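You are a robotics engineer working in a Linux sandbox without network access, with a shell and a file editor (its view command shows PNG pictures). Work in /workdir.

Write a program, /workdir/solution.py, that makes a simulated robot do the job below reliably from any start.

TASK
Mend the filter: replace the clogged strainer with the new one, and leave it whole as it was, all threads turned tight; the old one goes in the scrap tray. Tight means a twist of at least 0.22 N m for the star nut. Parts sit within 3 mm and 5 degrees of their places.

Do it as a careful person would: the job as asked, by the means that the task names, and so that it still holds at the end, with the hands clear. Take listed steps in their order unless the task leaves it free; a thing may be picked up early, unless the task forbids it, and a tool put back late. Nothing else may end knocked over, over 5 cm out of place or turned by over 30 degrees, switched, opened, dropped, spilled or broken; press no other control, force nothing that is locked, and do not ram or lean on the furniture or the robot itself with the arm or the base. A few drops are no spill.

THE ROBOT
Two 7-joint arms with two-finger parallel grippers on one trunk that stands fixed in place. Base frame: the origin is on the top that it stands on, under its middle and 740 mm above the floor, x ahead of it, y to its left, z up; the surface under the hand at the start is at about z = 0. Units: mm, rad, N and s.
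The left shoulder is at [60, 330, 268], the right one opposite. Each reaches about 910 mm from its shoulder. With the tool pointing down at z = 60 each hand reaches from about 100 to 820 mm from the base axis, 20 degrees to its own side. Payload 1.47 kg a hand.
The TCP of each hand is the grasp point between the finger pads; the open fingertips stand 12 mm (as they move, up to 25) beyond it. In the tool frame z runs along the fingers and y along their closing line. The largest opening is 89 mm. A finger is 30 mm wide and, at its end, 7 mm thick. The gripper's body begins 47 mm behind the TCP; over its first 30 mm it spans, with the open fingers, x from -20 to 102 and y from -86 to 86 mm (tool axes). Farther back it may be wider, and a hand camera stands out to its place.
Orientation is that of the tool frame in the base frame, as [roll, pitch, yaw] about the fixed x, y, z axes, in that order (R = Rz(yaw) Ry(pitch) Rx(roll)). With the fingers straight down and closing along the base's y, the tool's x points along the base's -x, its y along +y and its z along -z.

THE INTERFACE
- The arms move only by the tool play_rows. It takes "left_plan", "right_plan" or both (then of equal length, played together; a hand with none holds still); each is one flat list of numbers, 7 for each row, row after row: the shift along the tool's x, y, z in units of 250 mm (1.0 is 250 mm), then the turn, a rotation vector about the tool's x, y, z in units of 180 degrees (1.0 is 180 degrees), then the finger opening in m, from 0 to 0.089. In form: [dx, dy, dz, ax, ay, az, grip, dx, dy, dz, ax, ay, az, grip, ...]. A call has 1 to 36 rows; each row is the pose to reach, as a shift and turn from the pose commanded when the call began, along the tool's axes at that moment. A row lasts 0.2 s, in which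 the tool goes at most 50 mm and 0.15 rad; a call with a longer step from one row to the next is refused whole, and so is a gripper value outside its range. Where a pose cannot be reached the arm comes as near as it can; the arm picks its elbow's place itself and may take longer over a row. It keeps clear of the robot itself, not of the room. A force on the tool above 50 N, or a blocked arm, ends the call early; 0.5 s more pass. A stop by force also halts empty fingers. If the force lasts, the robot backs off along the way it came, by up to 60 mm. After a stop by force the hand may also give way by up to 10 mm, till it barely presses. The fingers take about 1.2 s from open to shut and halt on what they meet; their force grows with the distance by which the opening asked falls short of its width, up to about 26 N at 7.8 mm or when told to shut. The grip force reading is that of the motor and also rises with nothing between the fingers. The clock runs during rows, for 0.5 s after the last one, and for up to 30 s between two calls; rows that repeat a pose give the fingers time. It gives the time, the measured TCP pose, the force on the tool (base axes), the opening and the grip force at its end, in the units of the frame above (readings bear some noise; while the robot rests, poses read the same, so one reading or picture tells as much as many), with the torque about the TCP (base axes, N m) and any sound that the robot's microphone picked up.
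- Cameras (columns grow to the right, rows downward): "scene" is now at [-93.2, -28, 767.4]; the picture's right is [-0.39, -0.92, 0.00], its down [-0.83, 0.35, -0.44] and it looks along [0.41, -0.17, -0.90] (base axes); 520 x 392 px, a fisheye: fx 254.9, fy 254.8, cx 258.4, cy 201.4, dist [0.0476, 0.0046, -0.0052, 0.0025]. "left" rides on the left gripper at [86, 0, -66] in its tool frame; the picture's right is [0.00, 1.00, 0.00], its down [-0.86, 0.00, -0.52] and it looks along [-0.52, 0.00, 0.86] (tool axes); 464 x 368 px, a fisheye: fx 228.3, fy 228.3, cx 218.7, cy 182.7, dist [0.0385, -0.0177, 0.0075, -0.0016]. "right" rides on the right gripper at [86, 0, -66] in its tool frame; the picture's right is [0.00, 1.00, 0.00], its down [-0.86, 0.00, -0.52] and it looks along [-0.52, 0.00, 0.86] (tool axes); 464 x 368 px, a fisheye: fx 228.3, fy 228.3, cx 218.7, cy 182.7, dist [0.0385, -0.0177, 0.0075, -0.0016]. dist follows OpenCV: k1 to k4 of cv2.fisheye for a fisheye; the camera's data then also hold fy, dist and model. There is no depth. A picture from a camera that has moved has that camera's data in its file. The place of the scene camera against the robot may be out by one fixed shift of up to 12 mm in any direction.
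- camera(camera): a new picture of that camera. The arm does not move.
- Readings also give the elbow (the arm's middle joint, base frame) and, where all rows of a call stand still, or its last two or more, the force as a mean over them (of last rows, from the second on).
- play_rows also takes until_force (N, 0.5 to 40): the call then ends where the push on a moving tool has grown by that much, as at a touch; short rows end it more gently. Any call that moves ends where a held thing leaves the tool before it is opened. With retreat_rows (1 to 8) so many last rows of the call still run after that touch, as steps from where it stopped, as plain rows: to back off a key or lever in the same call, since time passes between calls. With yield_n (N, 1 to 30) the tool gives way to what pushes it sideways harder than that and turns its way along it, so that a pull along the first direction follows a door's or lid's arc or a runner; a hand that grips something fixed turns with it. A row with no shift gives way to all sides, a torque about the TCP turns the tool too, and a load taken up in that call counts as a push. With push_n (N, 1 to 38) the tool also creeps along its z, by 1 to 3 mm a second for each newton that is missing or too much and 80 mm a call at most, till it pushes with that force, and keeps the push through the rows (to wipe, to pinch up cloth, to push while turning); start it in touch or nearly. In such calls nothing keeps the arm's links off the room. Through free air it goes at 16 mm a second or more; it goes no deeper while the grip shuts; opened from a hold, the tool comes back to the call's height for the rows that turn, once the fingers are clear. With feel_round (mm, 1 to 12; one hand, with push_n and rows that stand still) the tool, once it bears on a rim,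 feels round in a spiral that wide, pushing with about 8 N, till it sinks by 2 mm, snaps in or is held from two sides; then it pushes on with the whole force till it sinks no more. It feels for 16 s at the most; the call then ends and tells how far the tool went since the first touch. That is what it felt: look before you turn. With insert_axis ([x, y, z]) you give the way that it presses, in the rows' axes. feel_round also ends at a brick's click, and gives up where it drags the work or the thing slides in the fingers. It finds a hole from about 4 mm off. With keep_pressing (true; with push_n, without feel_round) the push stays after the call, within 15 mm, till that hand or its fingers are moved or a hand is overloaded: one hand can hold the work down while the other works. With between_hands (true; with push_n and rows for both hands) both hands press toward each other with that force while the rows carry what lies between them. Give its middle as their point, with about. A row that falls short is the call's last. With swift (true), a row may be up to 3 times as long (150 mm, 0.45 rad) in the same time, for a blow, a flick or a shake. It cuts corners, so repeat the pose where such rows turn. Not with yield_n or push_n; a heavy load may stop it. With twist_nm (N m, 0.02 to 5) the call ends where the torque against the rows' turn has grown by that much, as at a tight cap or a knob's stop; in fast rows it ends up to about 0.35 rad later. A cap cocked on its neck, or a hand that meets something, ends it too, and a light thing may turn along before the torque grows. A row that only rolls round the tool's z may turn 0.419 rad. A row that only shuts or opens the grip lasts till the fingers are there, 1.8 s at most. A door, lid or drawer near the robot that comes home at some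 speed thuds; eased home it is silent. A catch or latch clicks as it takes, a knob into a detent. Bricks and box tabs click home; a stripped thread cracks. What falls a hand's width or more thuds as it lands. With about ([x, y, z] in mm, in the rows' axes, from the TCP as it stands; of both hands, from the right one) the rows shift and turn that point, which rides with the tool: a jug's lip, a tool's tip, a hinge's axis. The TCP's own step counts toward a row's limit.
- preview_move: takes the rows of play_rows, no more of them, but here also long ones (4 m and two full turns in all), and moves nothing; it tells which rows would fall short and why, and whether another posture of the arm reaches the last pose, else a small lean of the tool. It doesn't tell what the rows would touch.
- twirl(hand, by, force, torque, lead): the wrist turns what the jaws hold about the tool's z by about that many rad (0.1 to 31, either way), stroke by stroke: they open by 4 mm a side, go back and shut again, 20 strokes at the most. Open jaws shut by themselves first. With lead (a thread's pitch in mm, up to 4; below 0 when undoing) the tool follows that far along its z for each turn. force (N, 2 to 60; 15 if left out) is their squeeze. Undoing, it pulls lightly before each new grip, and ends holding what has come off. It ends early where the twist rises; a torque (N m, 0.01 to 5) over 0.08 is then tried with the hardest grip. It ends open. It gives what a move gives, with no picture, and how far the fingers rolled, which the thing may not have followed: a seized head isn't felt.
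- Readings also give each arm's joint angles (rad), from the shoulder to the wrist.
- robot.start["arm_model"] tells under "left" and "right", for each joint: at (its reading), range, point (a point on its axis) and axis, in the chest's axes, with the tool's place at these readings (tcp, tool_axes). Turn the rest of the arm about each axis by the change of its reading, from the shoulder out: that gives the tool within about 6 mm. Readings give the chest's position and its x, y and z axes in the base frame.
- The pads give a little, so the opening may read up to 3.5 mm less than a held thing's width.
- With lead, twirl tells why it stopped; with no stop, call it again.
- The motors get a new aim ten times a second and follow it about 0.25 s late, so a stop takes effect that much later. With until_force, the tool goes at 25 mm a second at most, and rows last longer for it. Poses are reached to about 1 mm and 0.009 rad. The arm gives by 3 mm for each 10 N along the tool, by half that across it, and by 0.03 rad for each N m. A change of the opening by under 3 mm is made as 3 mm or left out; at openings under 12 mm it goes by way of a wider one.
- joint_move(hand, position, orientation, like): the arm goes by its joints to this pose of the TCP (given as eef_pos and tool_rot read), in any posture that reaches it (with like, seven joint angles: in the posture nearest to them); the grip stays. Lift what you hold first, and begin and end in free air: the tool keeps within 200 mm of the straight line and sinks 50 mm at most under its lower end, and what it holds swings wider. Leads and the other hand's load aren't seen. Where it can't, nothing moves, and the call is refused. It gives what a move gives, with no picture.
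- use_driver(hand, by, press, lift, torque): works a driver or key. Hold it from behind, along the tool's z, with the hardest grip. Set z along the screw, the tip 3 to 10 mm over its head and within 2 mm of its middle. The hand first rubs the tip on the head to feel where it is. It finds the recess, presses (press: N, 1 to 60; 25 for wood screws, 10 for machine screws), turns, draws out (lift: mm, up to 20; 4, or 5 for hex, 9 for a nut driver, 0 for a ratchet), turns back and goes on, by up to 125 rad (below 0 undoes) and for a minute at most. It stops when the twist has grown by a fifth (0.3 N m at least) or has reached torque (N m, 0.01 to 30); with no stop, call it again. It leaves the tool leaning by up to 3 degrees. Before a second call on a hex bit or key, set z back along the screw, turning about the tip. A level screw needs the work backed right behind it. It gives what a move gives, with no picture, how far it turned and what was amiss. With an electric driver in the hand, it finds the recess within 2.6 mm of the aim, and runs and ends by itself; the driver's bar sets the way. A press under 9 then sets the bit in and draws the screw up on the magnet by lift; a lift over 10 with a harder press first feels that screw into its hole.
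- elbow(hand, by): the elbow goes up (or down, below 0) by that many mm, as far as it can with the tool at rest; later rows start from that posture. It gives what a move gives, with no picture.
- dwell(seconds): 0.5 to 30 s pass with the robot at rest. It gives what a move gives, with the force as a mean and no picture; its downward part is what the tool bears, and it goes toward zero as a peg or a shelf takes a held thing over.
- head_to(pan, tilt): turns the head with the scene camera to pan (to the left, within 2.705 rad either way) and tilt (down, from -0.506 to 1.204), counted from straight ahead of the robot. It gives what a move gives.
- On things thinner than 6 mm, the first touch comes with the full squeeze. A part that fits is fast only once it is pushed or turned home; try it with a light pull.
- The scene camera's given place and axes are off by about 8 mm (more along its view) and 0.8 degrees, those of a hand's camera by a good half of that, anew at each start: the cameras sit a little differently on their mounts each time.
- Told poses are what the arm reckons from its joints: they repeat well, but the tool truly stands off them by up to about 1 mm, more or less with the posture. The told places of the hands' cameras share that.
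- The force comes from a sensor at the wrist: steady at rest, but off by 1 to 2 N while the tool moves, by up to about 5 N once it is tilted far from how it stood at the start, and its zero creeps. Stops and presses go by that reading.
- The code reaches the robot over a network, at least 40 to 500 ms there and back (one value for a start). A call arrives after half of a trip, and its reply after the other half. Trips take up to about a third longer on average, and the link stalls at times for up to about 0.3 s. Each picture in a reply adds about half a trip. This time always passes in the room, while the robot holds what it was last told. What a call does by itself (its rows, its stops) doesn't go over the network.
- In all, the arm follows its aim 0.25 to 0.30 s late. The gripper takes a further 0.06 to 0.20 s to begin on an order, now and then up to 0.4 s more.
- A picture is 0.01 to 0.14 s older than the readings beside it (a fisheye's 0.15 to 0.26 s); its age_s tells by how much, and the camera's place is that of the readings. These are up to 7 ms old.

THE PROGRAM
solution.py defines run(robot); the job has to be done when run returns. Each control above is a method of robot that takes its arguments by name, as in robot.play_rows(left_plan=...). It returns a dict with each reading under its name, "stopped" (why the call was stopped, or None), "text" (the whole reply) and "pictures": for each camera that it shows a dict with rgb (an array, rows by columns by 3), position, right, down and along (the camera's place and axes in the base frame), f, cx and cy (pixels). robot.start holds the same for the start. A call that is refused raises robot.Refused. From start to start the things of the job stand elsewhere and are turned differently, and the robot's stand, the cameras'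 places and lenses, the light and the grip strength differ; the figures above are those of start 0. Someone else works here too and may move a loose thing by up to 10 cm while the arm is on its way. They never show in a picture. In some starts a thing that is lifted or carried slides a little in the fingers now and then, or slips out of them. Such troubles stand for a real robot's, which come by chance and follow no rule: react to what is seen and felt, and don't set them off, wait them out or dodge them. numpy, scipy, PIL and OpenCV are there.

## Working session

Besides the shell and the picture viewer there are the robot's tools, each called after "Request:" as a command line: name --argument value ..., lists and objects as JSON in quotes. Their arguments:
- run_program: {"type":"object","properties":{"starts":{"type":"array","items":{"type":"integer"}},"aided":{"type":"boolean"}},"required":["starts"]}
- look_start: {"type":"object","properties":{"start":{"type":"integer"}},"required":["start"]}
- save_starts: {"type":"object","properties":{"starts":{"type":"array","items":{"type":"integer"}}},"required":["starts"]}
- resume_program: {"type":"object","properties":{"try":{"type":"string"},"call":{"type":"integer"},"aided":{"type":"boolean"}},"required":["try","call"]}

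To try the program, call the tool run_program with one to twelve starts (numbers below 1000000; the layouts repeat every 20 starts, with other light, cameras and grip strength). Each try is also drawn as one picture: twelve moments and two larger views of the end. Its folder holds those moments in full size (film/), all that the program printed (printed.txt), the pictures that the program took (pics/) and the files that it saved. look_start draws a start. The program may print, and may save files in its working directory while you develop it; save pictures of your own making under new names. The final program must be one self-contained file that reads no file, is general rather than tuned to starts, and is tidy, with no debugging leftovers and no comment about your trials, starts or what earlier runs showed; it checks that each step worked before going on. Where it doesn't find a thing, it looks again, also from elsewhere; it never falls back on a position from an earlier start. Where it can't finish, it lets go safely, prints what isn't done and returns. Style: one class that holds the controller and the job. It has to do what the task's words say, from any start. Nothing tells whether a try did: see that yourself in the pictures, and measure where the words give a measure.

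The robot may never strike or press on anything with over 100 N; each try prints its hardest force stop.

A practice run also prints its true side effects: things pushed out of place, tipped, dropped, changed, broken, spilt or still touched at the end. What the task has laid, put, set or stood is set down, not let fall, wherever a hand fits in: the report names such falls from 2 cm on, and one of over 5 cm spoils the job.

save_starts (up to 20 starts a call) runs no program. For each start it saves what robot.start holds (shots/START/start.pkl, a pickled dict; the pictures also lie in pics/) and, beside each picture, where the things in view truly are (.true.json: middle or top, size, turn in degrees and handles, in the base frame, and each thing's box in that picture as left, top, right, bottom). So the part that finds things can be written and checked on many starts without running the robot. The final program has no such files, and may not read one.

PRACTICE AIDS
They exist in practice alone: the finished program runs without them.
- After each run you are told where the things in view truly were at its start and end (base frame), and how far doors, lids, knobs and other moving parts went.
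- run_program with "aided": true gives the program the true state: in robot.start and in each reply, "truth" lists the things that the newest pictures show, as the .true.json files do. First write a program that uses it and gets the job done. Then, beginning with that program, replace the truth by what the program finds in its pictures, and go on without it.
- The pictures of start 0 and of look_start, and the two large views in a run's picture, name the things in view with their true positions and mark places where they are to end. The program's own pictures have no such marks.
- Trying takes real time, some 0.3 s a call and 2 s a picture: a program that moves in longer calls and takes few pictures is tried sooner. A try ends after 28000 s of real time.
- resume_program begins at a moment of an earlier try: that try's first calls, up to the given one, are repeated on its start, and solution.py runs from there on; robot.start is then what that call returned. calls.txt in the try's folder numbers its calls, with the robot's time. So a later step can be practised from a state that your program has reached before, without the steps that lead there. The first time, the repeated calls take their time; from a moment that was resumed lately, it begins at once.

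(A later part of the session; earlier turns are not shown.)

```bash
cd /workdir && cat src/2_see.py src/3_find.py
```

```text
    # ---------------------------------------------------------------- pictures

    def view(self, picture, camera):
        """A picture with its camera's geometry and maps of its colours, taken relative to the green bench."""
        rgb = cv2.GaussianBlur(picture['rgb'].astype(np.float32), (0, 0), 0.6)
        log = np.log(rgb + 12)
        green, warm, light = log[..., 1] - (log[..., 0] + log[..., 2]) / 2, log[..., 0] - log[..., 2], log.mean(2)
        bench = green > min(0.12, np.percentile(green, 90))
        green, warm, light = (c - np.median(c[bench]) for c in (green, warm, light))
        ramp = self.ramp
        plain = ramp(abs(warm - 0.05), 0.4, 0.25)
        grey = ramp(green, -0.06, -0.14) * plain
        colours = {'bench': plain - grey, 'grey': grey, 'dark': grey * ramp(light, 0, -0.5),
                   'blue': ramp(warm, -0.25, -0.55), 'brass': ramp(warm, 0.25, 0.6) * ramp(green, -0.4, -0.28),
                   'red': ramp(green, -0.28, -0.4) * ramp(warm, 0.25, 0.45), 'light': light}
        colours['ground'] = colours['bench'] + colours['red']
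        gx, gy = (cv2.Sobel(log, cv2.CV_32F, *order, scale=0.125) for order in ((1, 0), (0, 1)))
        xx, xy, yy = (cv2.GaussianBlur(g.sum(2), (0, 0), 1.0) for g in (gx * gx, gx * gy, gy * gy))
        view = Record(camera=camera, picture=picture, rgb=rgb, colours=colours,
                      grain=np.dstack([xx - yy, 2 * xy]) / (xx + yy + 0.003)[..., None],
                      middle=np.array([picture['cx'], picture['cy']]), focal=np.array([picture['f'], picture['fy']]),
                      lens=list(picture['dist'])[::-1] + [1])
        return self.mounted(view, self.mount[camera])

    @staticmethod
    def mounted(view, mount):
        """The view with its camera shifted and turned by the error of its mount."""
        axes = np.array([view.picture[key] for key in ('right', 'down', 'along')], float)
        view.centre = np.array(view.picture['position'], float) + mount[:3] @ axes
        view.axes = Rotation.from_rotvec(mount[3:]).as_matrix() @ axes
        return view

    @staticmethod
    def ramp(value, zero, one):
        return np.clip((value - zero) / (one - zero), 0, 1)

    @staticmethod
    def project(view, points):
        q = (points - view.centre) @ view.axes.T
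        radius = np.hypot(q[..., 0], q[..., 1]) + 1e-9
        angle = np.minimum(np.arctan2(radius, q[..., 2]), 1.6)
        return view.middle + view.focal * q[..., :2] * (angle * np.polyval(view.lens, angle ** 2) / radius)[..., None]

    @staticmethod
    def sample(image, pixels):
        """The image at these pixels, and zero outside it."""
        flat = pixels.reshape(-1, 2).astype(np.float32)
        padded = np.resize(flat, (len(flat) // 1024 + 1, 1024, 2))
        values = cv2.remap(image, padded, None, cv2.INTER_LINEAR).reshape((-1,) + image.shape[2:])
        return values[:len(flat)].reshape(pixels.shape[:-1] + image.shape[2:])

    @staticmethod
    def ring(radius, level, count=12):
        angle = np.arange(count) * 2 * np.pi / count
        return np.stack([radius * np.cos(angle), radius * np.sin(angle), np.full(count, float(level))], 1)

    @staticmethod
    def pose(place, turn=(0, 0, 0)):
        """Poses from places and rotation vectors, one or many of either."""
        place, turn = np.broadcast_arrays(np.asarray(place, float), np.asarray(turn, float))
        pose = np.tile(np.eye(4), place.shape[:-1] + (1, 1))
        pose[..., :3, :3] = Rotation.from_rotvec(turn.reshape(-1, 3).copy()).as_matrix().reshape(place.shape + (3,))
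        pose[..., :3, 3] = place
        return pose

    @staticmethod
    def carry(pose, points):
        return points @ np.swapaxes(pose[..., :3, :3], -1, -2) + pose[..., None, :3, 3]

    @staticmethod
    def grid(*axes):
        return np.stack(np.meshgrid(*axes, indexing='ij'), -1).reshape(-1, len(axes)).astype(float)

    def outline(self, view, part, poses):
        """Points of a part's rims and walls at each pose, with their pixels, normals and visibility."""
        shape = PARTS[part]
        eye = np.einsum('ni,nij->nj', view.centre - poses[:, :3, 3], poses[:, :3, :3])
        pieces = []
        for radius, level, lobes, face, side, cue in shape.rims:
            angle = np.linspace(0, 2 * np.pi, 48 if radius > 12 else 20, endpoint=False)
            points, ahead = (np.stack([np.cos(a), np.sin(a), 0 * a], 1) * (radius + lobes * np.cos(6 * a))[:, None]
                             + [0, 0, level] for a in (angle, angle + 0.01))
            outward = np.cross(ahead - points, [0, 0, 1])
            outward /= np.linalg.norm(outward, axis=1, keepdims=True)
            sight = eye[:, None] - points
            sight /= np.linalg.norm(sight, axis=2, keepdims=True)
            seen = (face * sight[..., 2] > 0.2) | (side & ((outward * sight).sum(2) > 0.12))
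            pieces.append((points, ahead, outward, np.tile(cue, (len(angle), 1)), seen[..., None]))
        for way in (1, -1) if shape.wall else ():
            radius, top, bottom = shape.wall
            distance = np.hypot(eye[:, 0], eye[:, 1]) + 1e-9
            angle = np.arctan2(eye[:, 1], eye[:, 0]) + way * np.arccos(np.minimum(radius / distance, 1))
            outward = np.stack([np.cos(angle), np.sin(angle), 0 * angle], 1)[:, None]
            points = radius * outward + np.linspace(top, bottom, 10)[:, None] * [0, 0, 1]
            pieces.append((points, points + [0, 0, 0.2], outward, ANY, (distance > 2 * radius)[:, None, None]))
        points, ahead, outward, cues, seen = (
            np.concatenate(column, 1) for column in zip(*(np.broadcast_arrays(*piece) for piece in pieces)))
        pixels, tangent, beyond = (self.project(view, self.carry(poses, p)) for p in (points, ahead, points + outward))
        normals = (tangent - pixels)[..., ::-1] * [1, -1]
        normals /= np.linalg.norm(normals, axis=2, keepdims=True) + 1e-9
        normals *= np.sign((normals * (beyond - pixels)).sum(2, keepdims=True))
        return points, pixels, normals, cues, seen[..., 0]

    @staticmethod
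    def stance(pose):
        return int(np.sign(pose[2, 2])) if abs(pose[2, 2]) > 0.7 else LYING

    def colour_match(self, view, shape, poses):
        """How well the colours suit each of these poses, which all rest the same way. A lying one has its x up."""
        stance, total = self.stance(poses[0]), 0
        for colour, weight, radius, level in shape.marks[stance]:
            points = self.ring(radius, level)
            if stance == LYING:
                points = points[[3, 9] if radius > shape.radius else [-1, 0, 1]]
            total += weight * self.sample(view.colours[colour], self.project(view, self.carry(poses, points))).mean(-1)
        return total

    def edge_match(self, view, part, poses):
        _, pixels, normals, _, seen = self.outline(view, part, poses)
        grain = self.sample(view.grain, pixels)
        nx, ny = normals[..., 0], normals[..., 1]
        agreement = grain[..., 0] * (nx * nx - ny * ny) + grain[..., 1] * 2 * nx * ny
        return (agreement * seen).sum(1) / np.maximum(seen.sum(1), 1)

    def nearest_edges(self, view, part, pose, reach):
        """The visible outline points, and how far along its normal and how strong the edge near each one is."""
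        points, pixels, normals, cues, seen = (a[0] for a in self.outline(view, part, pose[None]))
        points, pixels, normals, cues = points[seen], pixels[seen], normals[seen], cues[seen]
        steps = np.arange(-reach - 1, reach + 1.1, 0.5)
        line = pixels[:, None] + normals[:, None] * steps[:, None]
        profile = sum(self.sample(view.rgb, line + k * normals[:, None, ::-1] * [1, -1]) for k in (-1, 0, 1)) / 3
        slope = (profile[:, 2:] - profile[:, :-2]) / (profile.mean((1, 2), keepdims=True) + 20)
        strength = np.where(cues.any(1)[:, None], (slope * cues[:, None]).sum(2), np.linalg.norm(slope, axis=2))
        before, here, after = strength[:, :-2], strength[:, 1:-1], strength[:, 2:]
        peaks = here * (here >= before) * (here > after) * np.exp(-0.5 * (steps[2:-2] / reach) ** 2)
        best = np.arange(len(points)), peaks.argmax(1)
        shift = 0.25 * (after - before)[best] / np.maximum((2 * here - before - after)[best], 1e-6)
        offsets = steps[2:-2][best[1]] + np.clip(shift, -0.25, 0.25)
        return points, pixels, normals, offsets, self.ramp(peaks[best], 0.015, 0.07)

    def fit(self, view, part, start, freedom, frame):
        """Refine a pose on the picture's edges. freedom: how far it may shift and tilt along frame's axes."""
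        freedom = np.append(freedom, 0.5)

        def moved(change):
            change = change * freedom
            pose = start.copy()
            pose[:3, :3] = (Rotation.from_rotvec(frame[:, :2] @ change[3:5]).as_matrix() @ start[:3, :3]
                            @ Rotation.from_rotvec([0, 0, change[5] * (part == 'nut')]).as_matrix())
            pose[:3, 3] += frame @ change[:3]
            return pose

        change = np.zeros(6)
        for reach in (4, 3, 2, 2, 1.5):
            points, pixels, normals, offsets, weights = self.nearest_edges(view, part, moved(change), reach)

            def misses(trial):
                return ((self.project(view, self.carry(moved(trial), points)) - pixels) * normals).sum(1) - offsets

            miss = misses(change)
            slopes = np.stack([misses(change + 1e-3 * unit) - miss for unit in np.eye(6)], 1) / 1e-3
            step = np.zeros(6)
            for _ in range(5):
                weighted = slopes.T * weights / (1 + ((miss + slopes @ step) / (0.3 * reach)) ** 2)
                step = -np.linalg.solve(weighted @ slopes + np.eye(6), weighted @ miss + change)
            change += step
        *_, offsets, weights = self.nearest_edges(view, part, moved(change), 2.5)
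        return moved(change), (weights * (abs(offsets) < 1)).sum() / max(len(weights), 1)

    def best_pose(self, view, part, poses, freedom, frame=None):
        """The best fit near any of the poses, with its colour match and the share of its outline that is seen."""
        shape = PARTS[part]
        colour = self.colour_match(view, shape, poses)
        keep = np.argsort(-colour)[:1500 if part != 'nut' else 300]
        poses, colour = poses[keep], colour[keep]
        if part == 'nut':
            spins = self.pose(0, np.outer(np.arange(-2, 3), [0, 0, np.pi / 15]))
            poses, colour = (poses[:, None] @ spins).reshape(-1, 4, 4), np.repeat(colour, len(spins))
        score = 0.5 * colour + self.edge_match(view, part, poses)
        fits = []
        for _ in range(3):
            start = poses[score.argmax()]
            pose, share = self.fit(view, part, start, freedom, start[:3, :3] if frame is None else frame)
            colour = self.colour_match(view, shape, np.array([start, pose]))[1]
            fits.append(Record(pose=pose, share=share, colour=colour, score=share + 0.5 * min(colour, 0.8)))
            score[np.linalg.norm(poses[:, :3, 3] - start[:3, 3], axis=1) < 4] -= 10
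        return max(fits, key=lambda fit: fit.score)

    # ---------------------------------------------------------------- finding things

    def look(self, camera):
        self.rest()
        return self.view(self.robot.camera(camera=camera)['pictures'][camera], camera)

    def around(self, place, reach, step):
        span = np.arange(-reach, reach + 0.1, step)
        return self.pose(np.asarray(place) + self.grid(span, span, [0]))

    def find_filter(self, scene):
        """Find the filter in the scene, then make sure of it and of each hand's camera from close by."""
        poses = self.pose(self.grid(np.arange(120, 460, 4), np.arange(-400, 400, 4), [PARTS['nut'].seat]))
        score = self.colour_match(scene, FILTER, poses)
        for _ in range(3):
            rough = poses[score.argmax(), :3, 3]
            score[np.linalg.norm(poses[:, :3, 3] - rough, axis=1) < 60] = -1
            self.main = 'left' if rough[1] > -40 else 'right'
            other = self.other(self.main)
            self.axis = {self.main: rough[:2]}
            self.bare[:] = False
            self.note_bench(scene)
            views = self.calibrate(self.main, rough)
            if views:
                self.axis[other] = self.axis[self.main]
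                views += self.calibrate(other, np.append(self.axis[other], rough[2]))
                axes = np.array([scene.picture[key] for key in ('right', 'down', 'along')])
                self.mount['scene'] = np.append(axes @ np.append(self.axis[self.main] - rough[:2], 0), np.zeros(3))
                self.bare[:] = False
                for view in views + [scene]:
                    self.note_bench(self.mounted(view, self.mount[view.camera]))
                return True
        return False

    def calibrate(self, hand, top):
        """Look at the nut from several sides, and solve for the filter's axis and the error of the camera's mount."""
        views, pixels = [], []
        spread = np.array([6, 6, 6, 0.012, 0.012, 0.012, 30, 30])
        guess = np.array([0, 0, 0, 0, 0, 0, *top[:2]], float)
        solved = guess

        def misses(trial):
            centre = np.append(trial[6:], top[2])
            off = [self.project(self.mounted(view, trial[:6]), centre) - pixel for view, pixel in zip(views, pixels)]
            return np.append(np.ravel(off) / 0.5, (trial - guess) / spread)

        for ahead, aside, height, yaw in ((0, 0, 110, 0), (0, 60, 60, 0), (50, -60, 45, 0), (0, 0, 32, 0),
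                                          (0, 0, 40, 1.6), (0, 0, 100, 3.1), (0, 0, 35, 3.1)):
            centre = np.append(solved[6:], top[2])
            aim = self.facing(hand, centre + [ahead, aside, height]) + [0, 0, 0, SIDE[hand] * yaw, 0, 0]
            aim[2] -= min(self.clearance(aim, self.hull(hand), self.relief(10)) - 5, 0)
            if not self.reaches(hand, aim):
                continue
            self.travel(hand, aim, WIDE)
            view = self.mounted(self.look(hand), solved[:6])
            found = self.best_pose(view, 'nut', self.around(centre, 20 if views else 45, 1), (10, 10, 6, 0.01, 0.01))
            if found.share > 0.45 and found.colour > 0.3:
                views.append(view)
                pixels.append(self.project(view, found.pose[:3, 3]))
                solved = least_squares(misses, solved, x_scale=spread, loss='soft_l1', f_scale=2).x
        if len(views) < 5 or np.median(abs(misses(solved)[:-8])) > 2:
            return []
        self.mount[hand], self.axis[hand] = solved[:6], solved[6:]
        return views

    def find_tray(self, view):
        """Note the red tray's middle and axes, if the view shows enough of it."""
        x, y = np.arange(0, 700, 2), np.arange(-650, 650, 2)
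        red = self.sample(view.colours['red'], self.project(view, self.grid(x, y, [25]))).reshape(len(x), -1) > 0.5
        joined = cv2.morphologyEx(red.astype(np.uint8), cv2.MORPH_CLOSE, np.ones((15, 15), np.uint8))
        count, labels = cv2.connectedComponents(joined)
        for label in range(1, count):
            rows, columns = np.nonzero(labels == label)
            outline = cv2.convexHull(np.column_stack([x[rows], y[columns]]).astype(np.float32))
            middle, size, angle = cv2.minAreaRect(outline)
            if 110 < min(size) and max(size) < 190 and cv2.contourArea(outline) > 0.75 * size[0] * size[1]:
                angle = np.radians(angle + 90 * (size[0] > size[1]))
                self.tray = Record(middle=np.array(middle), across=np.array([np.cos(angle), np.sin(angle)]))
                return True
        return False

    def tray_depth(self, x, y):
        """How far places lie inside the tray's outer edge."""
        (cos, sin), x, y = self.tray.across, x - self.tray.middle[0], y - self.tray.middle[1]
        return np.minimum(65 - abs(x * cos + y * sin), 75 - abs(y * cos - x * sin))

    def middle(self, part, pose):
        return pose[..., :3, 3] - pose[..., :3, 2] * PARTS[part].height / 2

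    def centred(self, part, middles, turns):
        """The poses of a part at each of the middles in each of the turns."""
        poses = self.pose(np.reshape(middles, (-1, 1, 3))) @ self.pose(0, turns)
        return poses.reshape(-1, 4, 4) @ self.pose([0, 0, PARTS[part].height / 2])

    def where(self, part):
        """'filter', 'tray' or 'bench' for a part that is known to rest there properly, else None."""
        pose, shape = self.places.get(part), PARTS[part]
        if pose is None:
            return None
        middle = self.middle(part, pose)
        if self.tray is not None and self.tray_depth(*middle[:2]) > 12:
            return 'tray'
        if pose[2, 2] < np.cos(0.06):
            return None
        over_seat = pose[2, 3] - shape.seat
        if np.linalg.norm(middle[:2] - self.axis[self.main]) < 3.5 and -2 < over_seat < (9.5 if part == 'nut' else 2):
            return 'filter'
        return 'bench' if abs(pose[2, 3] - shape.height) < 2 else None

    def refit(self, view, part, pose):
        """The best fit of a resting part near a pose, which may have had its ends the wrong way round."""
        stance, fits = self.stance(pose), []
        middles = self.middle(part, pose) + self.grid(*[np.arange(-6, 7)] * 2, [0])
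        headings = Rotation.from_rotvec(np.outer(np.arange(-3, 4) if stance == LYING else [0], [0, 0, 0.07]))
        for flip in (0, np.pi) if INVERTED in PARTS[part].marks else (0,):
            turns = headings * Rotation.from_matrix(pose[:3, :3]) * Rotation.from_rotvec([flip, 0, 0])
            poses = self.centred(part, middles, turns.as_rotvec())
            fits.append(self.best_pose(view, part, poses, STANDING if abs(pose[2, 2]) > 0.999 else FALLEN))
        return fits[0] if fits[0].score > fits[-1].score - 0.05 else fits[-1]

    def spot(self, view, part):
        """The likeliest fit of a part that may be anywhere, on the rod or on the bench, and any way up."""
        shape = PARTS[part]
        on_rod = np.append(self.axis[self.main], shape.seat) + self.grid(*[np.arange(-3, 4)] * 2, range(30))
        fits = [self.best_pose(view, part, self.pose(on_rod), (3, 3, 10, 0.03, 0.03))]
        for stance in shape.marks:
            fits += [self.refit(view, part, pose) for pose in self.candidates(view, part, stance)]
        return max(fits, key=lambda fit: fit.score)

    def behind_gripper(self, view, points):
        """Which points the wide open gripper hides from its own camera."""
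        into_tool = np.linalg.inv(self.tool(self.actual(view.camera)))
        eye, points = self.carry(into_tool, view.centre[None]), self.carry(into_tool, points)
        depths = (self.boxes(WIDE)[:, :, None] - eye) / (points - eye + 1e-9)
        enters, leaves = depths.min(1).max(-1), depths.max(1).min(-1)
        return ((0 < enters) & (enters < leaves)).any(0)

    def candidates(self, view, part, stance):
        """A few rough poses, apart from each other and from the other parts, that suit the colours in the view."""
        shape, step = PARTS[part], 3 if stance != LYING or part == 'nut' else 4
        level = shape.radius if stance == LYING else shape.height / 2
        middles = self.grid(np.arange(-60, 620, step), np.arange(-560, 560, step), [level])
        middles[:, 2] += TRAY_FLOOR * (self.tray_depth(*middles.T[:2]) > 0)
        possible = (np.linalg.norm(middles - view.centre, axis=1) < 450) & ~self.behind_gripper(view, middles)
        if stance != UPRIGHT:
            possible &= self.bare[(*self.cell(middles), 0)] | (self.tray_depth(*middles.T[:2]) > 0)
        for other in self.places:
            possible &= np.linalg.norm((middles - self.middle(other, self.places[other]))[:, :2], axis=1) > 30
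        middles, ground = middles[possible], view.colours['ground']
        beside = self.sample(ground, self.project(view, middles[:, None] + self.ring(shape.radius + 12, 0))).mean(1)
        middles = middles[(self.sample(1 - ground, self.project(view, middles)) > 0.3) & (beside > 0.25)]
        if not len(middles):
            return []
        headings = np.arange(24) * np.pi / 12 if stance == LYING else [0]
        turns = Rotation.from_euler('ZY', self.grid(headings, [(stance - 1) * np.pi / 2])).as_rotvec()
        poses = self.centred(part, middles, turns)
        colour = self.colour_match(view, shape, poses)
        keep = np.argsort(-colour)[:4000]
        poses = poses[keep]
        score, found = colour[keep] + self.edge_match(view, part, poses), []
        while len(found) < 3 and score.max() > 0.4:
            found.append(poses[score.argmax()])
            score[np.linalg.norm(poses[:, :3, 3] - found[-1][:3, 3], axis=1) < 15] = 0
        return found

    def sight(self, hand, part, near=None):
        """The fit of a part in a new picture of a hand's camera, near a pose or anywhere, if the picture shows it."""
        view = self.look(hand)
        self.note_bench(view)
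        found = self.spot(view, part) if near is None else self.refit(view, part, near)
        return found if found.share > 0.45 and found.colour > 0.4 else None

    def watch(self, hand, part):
        """Bring a part's pose up to date. If it isn't where it was, it is taken off the map and the result is False."""
        found = self.sight(hand, part, self.forget(part))
        if found:
            self.places[part] = found.pose
        return bool(found)

    def forget(self, part):
        """Take a part off the map, and return the pose that it had there."""
        if part in self.places:
            self.last_seen[part] = self.places[part][:2, 3]
        return self.places.pop(part, None)

    def search(self, part):
        """Look for a part from above, first where it was last and then all over the bench, till it is plain to see."""
        hint, finds = self.last_seen.get(part, self.axis[self.main]), []
        stops = [(x, y) for x in (220, 350, 480) for y in (100, 280, -100, -280)]
        stops += [(120, 100), (120, -100), (330, 470), (330, -470)]
        for stop in [hint + [30, 0]] + sorted(np.array(stops), key=lambda stop: np.linalg.norm(stop - hint)):
            hand = self.hover(stop)
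            found = hand and self.sight(hand, part)
            if found and found.share > 0.55:
                finds.append(found)
                if found.score > 1.08:
                    break
        if finds:
            self.places[part] = max(finds, key=lambda found: found.score).pose

    def hover(self, place):
        """Bring a hand's camera over a place. Returns that hand, or None if neither gets there."""
        for hand in sorted(SIDE, key=lambda hand: abs(self.polar(hand, place)[0] - 380)):
            aim = self.facing(hand, (*place, 220))
            aim[2] -= min(self.clearance(aim, self.hull(hand), self.relief(15)) - 10, 0)
            if self.reaches(hand, aim):
                self.travel(hand, aim, WIDE)
                return hand
        return None

    def fit_held(self, view, hand, part, near):
        """The pose in the tool's frame of the part between the fingers, sought about the given one."""
        tool = self.tool(self.actual(hand))
        for reach, tilt in ((3, 0.1), (16, 0.7)):
            shifts, tilts = np.linspace(-reach, reach, 2 * reach + 1), np.arange(-tilt, tilt + 0.01, 0.05)
            changes = self.grid(shifts, [0], shifts, [0], tilts, [0])
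            poses = self.pose(near[:3, 3] + changes[:, :3], changes[:, 3:])
            poses[:, :3, :3] = poses[:, :3, :3] @ near[:3, :3]
            found = self.best_pose(view, part, tool @ poses, HELD, tool[:3, :3])
            if found.share > 0.6 and found.colour > 0.45:
                break
        return np.linalg.inv(tool) @ found.pose if found.share > 0.45 else None

    def look_at_held(self):
        """Bring the pose of the held part up to date, since it may have slid. Returns the view."""
        held = self.held
        view = self.look(held.hand)
        self.check_hold(held.hand)
        seen = self.fit_held(view, held.hand, held.part, held.pose)
        if seen is not None:
            held.pose = self.pose(seen[:3, 3] + held.bias[:3], held.bias[3:])
            held.pose[:3, :3] = held.pose[:3, :3] @ seen[:3, :3]
        return view
```

```bash
cd /workdir && cat src/4_job.py
```

```text
    # ---------------------------------------------------------------- taking and placing

    def grasp_point(self, part):
        """Where the TCP takes a part. Of one that has fallen over it leaves the top end free for the other hand."""
        pose, shape = self.places[part], PARTS[part]
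        level = {UPRIGHT: shape.grasp, LYING: shape.brim - 41, INVERTED: -shape.height - shape.brim}[self.stance(pose)]
        return np.maximum(pose[:3, 3] + level * pose[:3, 2], [-np.inf, -np.inf, 26.5])

    def grasps(self, part, preferred):
        """Ways to take a part where it is now, as (cost, hand, aim)."""
        pose, point, options = self.places[part], self.grasp_point(part), []
        for hand in SIDE:
            facing = self.facing(hand, point)
            yaws = facing[3] + SIDE[hand] * np.arange(-2, 10) * np.pi / 6
            if self.stance(pose) == LYING:
                yaws = np.arctan2(pose[1, 2], pose[0, 2]) + np.arange(-1, 2) * 2 * np.pi
            for yaw, lean in self.grid(yaws, (0, 0.27, -0.27)):
                aim = np.array([*point, yaw, lean, 0])
                aim[:3] -= self.tool(aim)[:3, 2] * 11 * abs(lean) * (point[2] < 30 or part == 'nut')
                options.append((3 * (hand != preferred) + 0.6 * abs(yaw - facing[3]) + 20 * abs(lean), hand, aim))
        return options

    def pick(self, part, preferred):
        """Close in on a part, looking on the way, and lift it. Does nothing more if the part has been moved."""
        shape = PARTS[part]
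        opening = 2 * shape.radius + 26
        hand, aim = self.choose(self.grasps(part, preferred), self.hull(preferred, opening), part, 80)
        if hand is None:
            raise InterruptedError(f'no hand can get at the {shape.name}')
        offset, axis = aim[:3] - self.grasp_point(part), self.places[part][:3, 2]
        self.travel(hand, aim + 80 * UP, opening)
        for height in (80, 32 - shape.grasp, 0):
            if height < 80 and not self.move(hand, aim + height * UP, 4, until_force=5):
                raise InterruptedError(f'the fingers met something on the way down to the {shape.name}')
            if not self.watch(hand, part) or self.places[part][:3, 2] @ axis < 0.95:
                self.rise(hand, 80 - height)
                return
            aim[:3] = self.grasp_point(part) + offset
        seated, place = self.where(part) == 'filter', self.places[part][:2, 3]
        if seated and part in ('nut', 'dome'):
            self.seats[part, hand] = place
        self.move(hand, aim)
        self.set_grip(hand, 0)
        if abs(self.readings[hand + '_finger_gap'] - 2 * shape.radius) > 5:
            raise InterruptedError(f'the fingers did not close on the {shape.name}')
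        self.take_hold(hand, part)
        if seated and part == 'nut':
            self.unscrew(hand)
        if np.linalg.norm(place - self.axis[hand]) < 12:
            self.draw_off(hand, part)
        else:
            self.rise(hand, 20, 10)

    def take_hold(self, hand, part):
        """Note how the part sits in the fingers while its pose is known, and what a free fit makes of that."""
        view, resting = self.look(hand), self.forget(part)
        found = self.refit(view, part, resting)
        if found.share > 0.45 and found.pose[:3, 2] @ resting[:3, 2] > 0.9:
            resting = found.pose
        pose = np.linalg.inv(self.tool(self.actual(hand))) @ resting
        seen = self.fit_held(view, hand, part, pose)
        bias = np.zeros(6) if seen is None else np.append((pose - seen)[:3, 3], np.cross(seen[:3, 2], pose[:3, 2]))
        self.held = Record(hand=hand, part=part, pose=pose, bias=bias)

    def hand_over(self):
        """Turn a part that was picked up lying or upside down: the other hand takes it by its top in mid-air."""
        giver, part = self.held.hand, self.held.part
        taker, shape = self.other(giver), PARTS[part]
        back = np.array([0, 90 * SIDE[giver], 0, 0, 0, 0])
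        self.travel(giver, np.array([*MEETING, SIDE[giver] * 1.5 * np.pi, 0, 0]) + back)
        self.look_at_held()
        pose = self.held.pose
        offer = np.array([*MEETING, self.aim[giver][3], np.arctan2(pose[0, 2], pose[2, 2]) + np.pi / 2, 0])
        offer[:3] -= self.tool(offer)[:3, :3] @ pose[:3, 3]
        take = np.array([*MEETING - [0, shape.brim * SIDE[giver], 0], SIDE[taker] * np.pi / 2, -np.pi / 2, 0])
        self.move(giver, offer + back)
        self.follow(taker, take * [1, 1, 1, 1, 0, 1] - back, 2 * shape.radius + 26)
        self.move(taker, take - back)
        self.move(giver, offer, 15)
        self.move(taker, take - back / 2, 15)
        self.move(taker, take, 3, until_force=5)
        self.set_grip(taker, 0)
        taken = abs(self.readings[taker + '_finger_gap'] - 2 * shape.radius) < 5
        if taken:
            pose = np.linalg.inv(self.tool(self.actual(taker))) @ self.tool(self.actual(giver)) @ pose
            self.held = Record(hand=taker, part=part, pose=pose, bias=np.zeros(6))
        self.set_grip(giver if taken else taker, 2 * shape.radius + 26)
        self.move(taker, take - back, 15)
        self.move(giver, offer + back)
        for hand in (giver, taker):
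            self.move(hand, self.aim[hand] * [1, 1, 1, 1, 0, 1])
        if not taken:
            raise InterruptedError(f'the other hand missed the {shape.name}')

    def draw_off(self, hand, part):
        """Lift the held part clear of the rod."""
        clear = self.carrying(np.append(self.axis[hand], ROD_TOP + 14 + PARTS[part].height), self.aim[hand][3])
        if not self.rise(hand, clear[2] - self.aim[hand][2], 5, until_force=10):
            raise InterruptedError(f'the {PARTS[part].name} caught on the rod')

    def carrying(self, top, yaw):
        """The aim that holds the part upright with its top at this place."""
        pose = self.held.pose
        aim = np.array([*top, yaw, np.arctan2(-pose[0, 2], -pose[2, 2]), 0])
        aim[:3] -= self.tool(aim)[:3, :3] @ pose[:3, 3]
        return aim

    def held_top(self):
        return (self.tool(self.actual(self.held.hand)) @ self.held.pose)[:3, 3]

    def placings(self, top):
        hand = self.held.hand
        yaw = self.facing(hand, top)[3]
        return [(0.3 * abs(sixths), hand, self.carrying(top, yaw + SIDE[hand] * sixths * np.pi / 6))
                for sixths in range(-2, 10)]

    def parking_spots(self):
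        """Roomy places on the bench for the held part, best first."""
        shape, here = PARTS[self.held.part], self.held_top()[:2]
        free = cv2.distanceTransform((self.relief(0) == 0).astype(np.uint8), cv2.DIST_L2, 5) * CELL
        spots, room = self.grid(MAP_X[::4], MAP_Y[::4]), free[::4, ::4].ravel() - shape.radius
        cost = np.linalg.norm(spots - here, axis=1) + 5 * np.maximum(65 - room, 0)
        for hand in SIDE:
            cost += 2 * np.maximum(330 - self.polar(hand, spots)[0], 0)
        if self.where('old') != 'tray':
            lane = np.linspace(self.axis[self.main], self.tray.middle, 20)
            cost += 2 * np.maximum(70 - np.linalg.norm(spots[:, None] - lane, axis=2).min(1), 0)
        usable = (room > 25) & (spots[:, 0] > 130) & (spots[:, 0] < 450) & (abs(spots[:, 1]) < 450)
        return [np.append(spot, shape.height) for spot in spots[usable][np.argsort(cost[usable])][:12]]

    def put(self, goal):
        """Take the held part to its goal, or to a free place on the bench if this hand can't get it there."""
        hand, part = self.held.hand, self.held.part
        shape = PARTS[part]
        if goal == 'filter' and self.seat():
            return
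        tops = [np.append(self.tray.middle, TRAY_FLOOR + shape.height)] if goal == 'tray' else []
        for top in tops + self.parking_spots():
            _, aim = self.choose(self.placings(top), self.hull(hand, 2 * shape.radius + 16), None, 30)
            if aim is not None:
                break
        else:
            raise RuntimeError(f'there is no place to set the {shape.name} down')
        to_tray = top[2] > shape.height
        self.travel(hand, aim + (60 if to_tray else 25) * UP)
        view = self.look_at_held()
        if to_tray and (not self.find_tray(view) or self.tray_depth(*top[:2]) < 45):
            return
        self.move(hand, self.carrying(top + [0, 0, 20], aim[3]), 15)
        self.move(hand, self.carrying(top + [0, 0, 6], aim[3]), 4, until_force=3)
        self.move(hand, self.carrying(top - [0, 0, 6], aim[3]), 1.5, until_force=3)
        self.release(top[2])

    def seat(self):
        """Lower the held part over the rod and let go once it is home. False if this hand can't get there."""
        hand, part = self.held.hand, self.held.part
        shape = PARTS[part]
        home = shape.seat + (8 if part == 'nut' else 0)
        centre = self.seats.get((part, hand), self.axis[hand])
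        above = np.append(centre, ROD_TOP + 8 + shape.height)
        _, aim = self.choose(self.placings(above), self.hull(hand), None, 10)
        if aim is None:
            return False
        self.travel(hand, aim + 6 * UP)
        for offset in np.vstack([np.zeros((2, 2)), self.ring(1.3, 0, 4)[:, :2], self.ring(2.4, 0, 8)[:, :2]]):
            self.look_at_held()
            self.move(hand, self.carrying(above + [*offset, 0], aim[3]), 10)
            self.aim[hand] += 0.3 * (self.actual(hand) - self.aim[hand])
            for height, step in ((min(home + 30, above[2]), 4), (home - 3, 1.5)):
                if not self.move(hand, self.carrying([*centre + offset, height], aim[3]), step, until_force=4):
                    break
            if self.held_top()[2] > home + 1.5:
                self.move(hand, self.carrying([*centre + offset, home - 3], aim[3]), 1.5, until_force=5)
            self.look_at_held()
            if self.held_top()[2] < home + (1.5 if part != 'new' else 3):
                self.release(home)
                return True
            self.draw_off(hand, part)
        return False

    def release(self, level):
        """Let go of the part, whose top is at this level, draw back and look where it has ended."""
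        self.places[self.held.part] = self.pose([*self.held_top()[:2], level])
        held, self.held = self.held, None
        hand, shape = held.hand, PARTS[held.part]
        self.set_grip(hand, 2 * shape.radius + 16)
        self.rise(hand, 45, 15)
        self.watch(hand, held.part)

    def transfer(self, part, goal, preferred):
        """Get a part to its goal, however often it has to be found and taken anew."""
        for _ in range(14):
            try:
                if not self.held:
                    for missing in [name for name in reversed(PARTS) if name not in self.places]:
                        self.search(missing)
                    if part not in self.places:
                        raise RuntimeError(f'the {PARTS[part].name} is nowhere to be seen')
                    if self.where(part) == goal:
                        return
                    self.pick(part, preferred)
                elif self.held.pose[2, 2] > -0.5:
                    self.hand_over()
                    self.put('bench')
                else:
                    self.put(goal)
            except InterruptedError as trouble:
                print(f'Trying again: {trouble}.')
                self.recover()
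        raise RuntimeError(f'the {PARTS[part].name} would not go to the {goal}')

    def recover(self):
        """After a mishap, get empty hands clear, and trust no loose part to be where it was."""
        self.rest(2)
        for hand in SIDE:
            if not (self.is_home(hand) or self.held and self.held.hand == hand):
                self.set_grip(hand, max(self.grip[hand], 70))
                self.rise(hand, 40)
        for part in list(self.places):
            if self.where(part) not in ('filter', 'tray'):
                self.forget(part)

    # ---------------------------------------------------------------- the thread

    def turn(self, hand, angle, count, lift=0.0, tug=0.0, **limits):
        """Roll the gripped nut by an angle, counter-clockwise from above, following its thread."""
        rows = np.linspace(0, angle, count + 1)[1:, None] * [0, 0, PITCH / (2 * np.pi), 1, 0, 0] + lift * UP
        return self.play(hand, self.aim[hand] + np.vstack([rows] + [rows[-1] + tug * UP] * 4 * (tug > 0)), **limits)

    def regrip(self, hand, yaw, height):
        """Let go of the nut, roll to a yaw and take it again, nearer to where the rod has been pulling the hand."""
        start, goal = self.aim[hand].copy(), self.aim[hand].copy()
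        start[:3] = goal[:3] = *(start + 0.4 * (self.actual(hand) - start))[:2], height
        goal[3] = yaw
        rows = np.linspace(start, goal, int(abs(yaw - start[3]) / 0.4) + 2)
        grips = [self.grip[hand]] + [50] * (len(rows) + 1) + [0] * 3
        self.play(hand, [start, *rows] + [goal] * 4, grips)

    def stroke_yaws(self, hand):
        yaw = self.facing(hand, (*self.axis[hand], 0))[3]
        return sorted((yaw, yaw + SIDE[hand] * STROKE))

    def unscrew(self, hand):
        """Undo the gripped nut stroke by stroke, pulling lightly, till it comes away in the fingers."""
        low, high = self.stroke_yaws(hand)
        height, slack = self.aim[hand][2], self.force(hand)[2]
        for _ in range(16):
            angle = high - self.aim[hand][3]
            self.turn(hand, angle, int(angle / 0.4) + 1, lift=1.0, tug=1.5)
            if slack - self.force(hand)[2] < 3 and self.rise(hand, 6, 1, until_force=4):
                return
            height += PITCH * angle / (2 * np.pi)
            self.regrip(hand, low, height)
        self.held = None
        raise RuntimeError('the star nut does not come off')

    def wring(self, hand):
        """Turn the snug nut on in small steps till it is well tight or the pads slip. Returns the mean torque."""
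        torques = []
        while len(torques) < 45 and (len(torques) < 20 or np.mean(torques[-20:]) < TIGHT + 0.12):
            self.turn(hand, -0.03, 1)
            torques.append(self.readings[hand + '_torque'][2])
        return np.mean(torques[-20:])

    def tighten(self):
        """Run the nut down the rod and turn it tight."""
        hand, shape = self.main, PARTS['nut']
        low, high = self.stroke_yaws(hand)
        height, torques = self.places['nut'][2, 3] + shape.grasp, [0]
        aim = np.array([*self.axis[hand], height, low if hand == 'left' else high, 0, 0])
        self.travel(hand, aim + 36 * UP, 56)
        self.move(hand, aim, 4, until_force=5)
        for _ in range(16):
            self.regrip(hand, high, height)
            if not self.turn(hand, -STROKE, 11, lift=-0.5, twist_nm=0.15):
                self.regrip(hand, high, height)
                torques.append(self.wring(hand))
                if max(torques) > TIGHT + 0.04 or sum(torque > 0.1 for torque in torques) > 2:
                    break
            height = max(height - PITCH * STROKE / (2 * np.pi), shape.seat + shape.grasp)
        self.set_grip(hand, 56)
        self.rise(hand, 45, 15)
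        self.places['nut'][2, 3] = shape.seat
        self.watch(hand, 'nut')
        if self.where('nut') != 'filter' or max(torques) < TIGHT:
            raise RuntimeError(f'the star nut holds only {max(torques):.2f} N m')

    # ---------------------------------------------------------------- the job

    def survey(self):
        """Find the filter, the tray and the new strainer."""
        for hand in SIDE:
            self.unwind(hand)
        for pan, tilt in ((0.1, 1.1), (-0.3, 1.0), (0.4, 1.0)):
            self.readings = self.robot.head_to(pan=pan, tilt=tilt)
            scene = self.look('scene')
            if self.find_tray(scene) and self.find_filter(scene):
                break
            for hand in SIDE:
                self.withdraw(hand)
        else:
            raise RuntimeError('the filter and the tray were not both found')
        self.find_tray(scene)
        for part in ('nut', 'dome', 'old'):
            self.places[part] = self.pose([*self.axis[self.main], PARTS[part].seat])
        poses = self.pose(self.grid(np.arange(40, 560, 3), np.arange(-500, 500, 3), [PARTS['new'].height]))
        score = self.colour_match(scene, PARTS['new'], poses)
        if score.max() > 0.4:
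            self.last_seen['new'] = poses[score.argmax(), :2, 3]

    def scrap(self):
        self.transfer('old', 'tray', 'left' if self.tray.middle[1] > 0 else 'right')

    def clear_away(self):
        """Set down whatever is still held, and take the hands away."""
        try:
            if self.held:
                self.put('bench')
            for hand in SIDE:
                if not self.is_home(hand):
                    self.set_grip(hand, max(self.grip[hand], 60))
                    self.withdraw(hand)
        except (RuntimeError, InterruptedError, self.robot.Refused) as trouble:
            print(f'The hands are not clear: {trouble}.')

    def mend(self):
        steps = [('find the parts', self.survey),
                 ('take the star nut off', lambda: self.transfer('nut', 'bench', self.main)),
                 ('take the dome off', lambda: self.transfer('dome', 'bench', self.main)),
                 ('scrap the clogged strainer', self.scrap),
                 ('fit the new strainer', lambda: self.transfer('new', 'filter', self.main)),
                 ('put the dome back', lambda: self.transfer('dome', 'filter', self.main)),
                 ('put the star nut back', lambda: self.transfer('nut', 'filter', self.main)),
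                 ('tighten the star nut', self.tighten)]
        try:
            while steps:
                steps[0][1]()
                steps.pop(0)
            print('The filter is mended.')
        except (RuntimeError, InterruptedError, self.robot.Refused) as trouble:
            print(f"Gave up because {trouble}. Not done: {', '.join(name for name, _ in steps)}.")
        self.clear_away()


def run(robot):
    FilterMender(robot).mend()
```

```bash
cd /workdir && cat dev/build.sh dev/footer.py dev/lg.sh dev/sub.py dev/data.py dev/x2.py; ls runs | tail -30; nproc
```

```text
#!/bin/bash
# dev/build.sh [final|N] [state.pkl]: join the sources into solution.py, with the development footer unless "final"
cd /workdir
cat src/[0-9]_*.py > solution.py
if [ "$1" != final ]; then python3 - "${1:-1}" "$2" >> solution.py <<'P'
import sys,zlib,base64
s=open('dev/footer.py').read().replace('VERBOSE = 1\n',f'VERBOSE = {sys.argv[1]}\n')
if sys.argv[2]: s=s.replace("STATE = ''","STATE = %r"%base64.b64encode(zlib.compress(open(sys.argv[2],'rb').read())).decode())
print(s,end='')
P
fi
python3 -m py_compile solution.py && wc -l solution.py


# ======== development only
import traceback, time, pickle
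TRUE = {'nut': 'star nut', 'dome': 'filter dome', 'new': 'strainer', 'old': 'clogged strainer'}
np.set_printoptions(precision=2, suppress=True, linewidth=200)


class Spy:
    def __init__(s, robot):
        s.r = robot; s.start = robot.start; s.Refused = robot.Refused; s.n = 0; s.truth = robot.start.get('truth'); s.t = 0
    def __getattr__(s, name):
        def call(**kw):
            s.n += 1
            if s.n > CAP: raise KeyError('cap')
            r = getattr(s.r, name)(**kw)
            if r.get('truth'): s.truth = r['truth']
            s.t = r.get('t', s.t)
            if name == 'preview_move' and 'fall short' in r['text'] and VERBOSE > 1: print('      preview', r['text'][:130])
            extra = r['text'].split('head pan')[-1].split('\n')[1:] if name != 'preview_move' else []
            extra = [e for e in extra if e.strip() and not e.startswith(('truth', 'left_', 'right_', 'chest'))] if name != 'camera' else []
            extra = [e for e in extra if e != r.get('stopped')]
            why = (r.get('stopped') or '')
            usual = 'as much as was asked' in why
            if extra or (why and (VERBOSE > 1 or not usual)):
                print(f'   #{s.n} t={s.t} stopped:', why[:50 if usual else 200], '|', ' / '.join(extra)[:200])
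            return r
        return call


VERBOSE = 1
CAP = 620
say = print
def print(*a, **k):
    with open('log.txt', 'a') as f: say(*a, file=f)
STATE = ''


def tilt_of(pose):
    return round(float(np.degrees(np.arccos(np.clip(pose[2, 2], -1, 1)))), 1)


class Dev(FilterMender):
    def true(s, part):
        for t in s.robot.truth or []:
            if t['name'] == TRUE.get(part, part): return '(%d %d %d t%d y%d)' % (*t['centre'], t['tilt'], t['yaw'])
    def log(s, *a):
        print(f'#{s.robot.n} t={s.robot.t:.0f}', *a)
    def mid(s, part, pose):
        return s.carry(pose, np.array([[0, 0, -PARTS[part].height / 2]]))[0]
    def look(s, camera):
        v = super().look(camera)
        s.shots.append(dict(n=s.robot.n, camera=camera, truth=s.robot.truth, mount=s.mount[camera].copy(), held=s.held and dict(vars(s.held)),
                            tool=None if camera == 'scene' else s.tool(s.actual(camera)), places=dict(s.places), axis=dict(s.axis), tray=s.tray and dict(vars(s.tray))))
        return v
    def best_pose(s, view, part, *a, **k):
        f = super().best_pose(view, part, *a, **k); s.fits.append((round(float(f.share), 2), round(float(f.colour), 2))); return f
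    def took(s):
        f, s.fits = s.fits, []; return f
    def calibrate(s, hand, top):
        v = super().calibrate(hand, top); s.log('calibrate', hand, 'from', top, len(v), 'mount', s.mount[hand] * [1, 1, 1, 1e3, 1e3, 1e3], 'axis', s.axis.get(hand), s.took()); return v
    def survey(s):
        if s.skip: return
        super().survey(); s.log('survey tray', s.tray.middle, 'new', s.last_seen.get('new'), s.true('new'), s.true('nut'))
        cv2.imwrite('relief.png', s.relief(0)[::-1, ::-1].clip(0, 255).astype(np.uint8))
    def sight(s, hand, part, near=None):
        f = super().sight(hand, part, near); fits = s.took(); s.shots[-1].update(part=part, found=f and f.pose, near=near)
        s.log('  sight', part, hand[0], *([None] if f is None else (s.mid(part, f.pose), tilt_of(f.pose), '%.2f %.2f' % (f.share, f.colour))), 'true', s.true(part), '' if f else max(fits, default=0)); return f
    def choose(s, *a, **k):
        r = super().choose(*a, **k); s.log('  choose', *r); return r
    def show_held(s, tag):
        h = s.held; p = s.tool(s.actual(h.hand)) @ h.pose
        s.log('  ' + tag, h.part, h.pose[:3, 3], np.degrees(h.pose[:2, 2]), 'mid', s.mid(h.part, p), 'true', s.true(h.part), 'gap', s.readings[h.hand + '_finger_gap'], s.readings[h.hand + '_grasp_force'], 'F', s.force(h.hand), s.took())
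    def take_hold(s, *a):
        super().take_hold(*a); s.show_held('hold'); s.log('    bias', s.held.bias * [1, 1, 1, 57, 57, 57])
    def look_at_held(s):
        v = super().look_at_held(); s.show_held('held'); return v
    def transfer(s, *a):
        s.stage += 1
        if s.stage < s.skip: return
        s.log('TRANSFER', *a); s.snap(); return super().transfer(*a)
    def snap(s):
        pickle.dump({k: v for k, v in vars(s).items() if k not in ('robot', 'shots', 'fits', 'readings', 'skip')}, open(f'state_{s.robot.n}.pkl', 'wb'))
    def tighten(s):
        s.stage += 1; s.log('TIGHTEN'); s.snap(); return super().tighten()
    def regrip(s, hand, *a):
        if VERBOSE > 1: s.log('    regrip', s.actual(hand), s.force(hand), s.readings[hand + '_torque'], s.true('nut'))
        return super().regrip(hand, *a)
    def unscrew(s, hand):
        super().unscrew(hand); s.log('  unscrewed', s.true('nut'))
    def turn(s, hand, *a, **k):
        r = super().turn(hand, *a, **k); s.turns.append([*s.readings[hand + '_torque'], s.actual(hand)[3], *[t['yaw'] for t in s.robot.truth or [] if t['name'] == 'star nut']]); return r
    def wring(s, hand):
        s.turns = []; a = s.true('nut'); t = super().wring(hand); s.log('  wring %.3f' % t, len(s.turns), a, s.true('nut'), s.readings[hand + '_grasp_force'])
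        pickle.dump(s.turns, open(f'wring_{s.robot.n}.pkl', 'wb')); return t
    def hand_over(s):
        s.log('  HAND OVER'); super().hand_over(); s.show_held('handed')
    def search(s, part):
        s.log('  search', part); super().search(part); s.searches = getattr(s, 'searches', 0) + 1
        if s.searches > 14: raise KeyError('searches')
    def recover(s, *a):
        s.log('RECOVER', {p: s.true(p) for p in PARTS}); r = super().recover(*a); s.log('   then', {p: s.true(p) for p in PARTS}); return r


def run(robot):
    job = Dev(Spy(robot)); job.fits = []; job.shots = []; job.turns = []; job.stage = job.skip = 0
    if STATE:
        vars(job).update(pickle.loads(__import__('zlib').decompress(__import__('base64').b64decode(STATE)))); job.skip, job.stage = job.stage, 0
    try:
        job.trial() if hasattr(job, 'trial') else job.mend()
    except Exception:
        print(traceback.format_exc()); say(traceback.format_exc()[-200:])
    job.log('END', {p: job.true(p) for p in PARTS})
    pickle.dump(job.shots, open('shots.pkl', 'wb'))
#!/bin/bash
# dev/lg.sh run [from] [count]: compact log
grep -v "  bias\|stopped in row.*force on the to" /workdir/runs/$1/log.txt | sed 's/  */ /g; s/\[ /[/g; s/ \]/]/g' | cut -c1-${W:-125} | tail -n +${2:-1} | head -${3:-60}
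def sub(f,a,b,n=1):
    f='/workdir/'+f; s=open(f).read(); assert a in s,(f,a); open(f,'w').write(s.replace(a,b) if n==0 else s.replace(a,b,n))
import sys,glob,pickle,json,numpy as np,cv2,importlib.util,types
sys.path.insert(0,'/workdir/dev')
from geo import load
ns={}
exec(''.join(open(f).read() for f in sorted(glob.glob('/workdir/src/[0-9]_*.py'))),ns)
S=types.SimpleNamespace(**ns); M=S.FilterMender; PARTS=S.PARTS
np.set_printoptions(precision=2,suppress=True,linewidth=200)
TRUE={'nut':'star nut','dome':'filter dome','new':'strainer','old':'clogged strainer'}
m=M.__new__(M)
def shots(run):
    d=glob.glob(f'/workdir/runs/{run}')[0]
    sh=pickle.load(open(d+'/shots.pkl','rb')); fs=[f for f in sorted(glob.glob(d+'/pics/*.png'),key=lambda f:int(f.split('/')[-1].split('_')[0])) if not f.split('/')[-1].startswith('000')]
    fs=fs[len(fs)-len(sh):]
    last={s['camera']:s['mount'] for s in sh}
    for s,f in zip(sh,fs):
        s['file']=f; s['mount']=last[s['camera']]; s['true']={p:t for p in TRUE for t in s['truth'] or [] if t['name']==TRUE[p]}
    return sh
def view(s):
    m.mount={s['camera']:s['mount']}; m.axis=s['axis']; m.main='left'; m.places=dict(s['places']); m.tray=s['tray'] and S.Record(**s['tray'])
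    m.actual=lambda h:None; m.tool=lambda a:s['tool']
    return m.view(load(s['file']),s['camera'])
def draw(v,part,pose,Sc=3,half=75,label=''):
    pts,px,n,off,w=m.nearest_edges(v,part,pose,2.5)
    c=(px.min(0)+px.max(0))/2; x0,y0=np.clip(c-half,-190,400).astype(int)
    im=cv2.copyMakeBorder(np.ascontiguousarray(v.picture['rgb'][...,::-1]),200,300,200,300,0)[y0+200:y0+200+2*half,x0+200:x0+200+2*half]
    im=cv2.resize((255*(im/255.)**0.75).astype(np.uint8),None,fx=Sc,fy=Sc,interpolation=cv2.INTER_CUBIC)
    for p,o,ww in zip(px,off,w):
        q=((p-[x0,y0]+0.5)*Sc-0.5)*16
        cv2.circle(im,(int(q[0]),int(q[1])),16,(0,255,0) if abs(o)<1 and ww>0.5 else (0,0,255),-1,cv2.LINE_AA,4)
    im=im[::-1,::-1].copy(); cv2.putText(im,label,(3,14),0,0.45,(0,255,255),1); return im
def sheet(ims,out='/workdir/my/z.png',cols=4):
    ims=list(ims)
    while len(ims)%cols: ims.append(ims[0]*0)
    cv2.imwrite(out,np.vstack([np.hstack(ims[r:r+cols]) for r in range(0,len(ims),cols)]))
def crop(v,c,half=75,size=300):
    c=np.clip(m.project(v,np.array(c,float)).astype(int),0,460)
    im=cv2.copyMakeBorder(np.ascontiguousarray(v.picture['rgb'][...,::-1]),200,300,200,300,0)[c[1]+200-half:c[1]+200+half,c[0]+200-half:c[0]+200+half]
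    return cv2.resize(im,(size,size),interpolation=cv2.INTER_CUBIC)[::-1,::-1].copy()
def whole(v,size=300):
    return cv2.resize(np.ascontiguousarray(v.picture['rgb'][...,::-1]),(size,size),interpolation=cv2.INTER_AREA)[::-1,::-1].copy()


import random
def play(s, hand, aims, grips=None, **limits):
    aims = np.array(aims)
    if not hasattr(s, 'rng'): s.rng = random.Random(int(s.robot.start['left_eef_pos'][2] * 10) + SEED); s.dropped = set()
    if s.held and s.held.hand == hand and not limits and len(aims) > 2 and s.stage not in s.dropped and abs(aims[-1] - s.aim[hand])[:2].max() > 40 and aims[-1, 2] < 280 and s.stage in STAGES:
        s.dropped.add(s.stage); k = s.rng.randrange(0, len(aims) - 1)
        g = np.full(len(aims), float(s.grip[hand])); g[k:] = WIDE; part = s.held.part; s.held = None
        FilterMender.play(s, hand, aims[:k + 3], g[:k + 3]); s.last_seen[part] = s.actual(hand)[:2]
        s.log('  INJECTED DROP', part, aims[k]); raise InterruptedError('drop')
    return FilterMender.play(s, hand, aims, grips, **limits)
Dev.play = play
SEED = 0
STAGES = (1, 2, 3, 4, 5, 6)
011_start0
012_start0
013_start0
014_start0
015_start0
016_start0
016_start1
017_start0
017_start1
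017_start2
017_start3
018_start3
019_start1
020_start1
021_start1
022_start1
023_start3
023_start4
023_start5
023_start6
024_start10
024_start11
024_start12
024_start3
024_start4
024_start5
024_start6
024_start7
024_start8
024_start9
2
```

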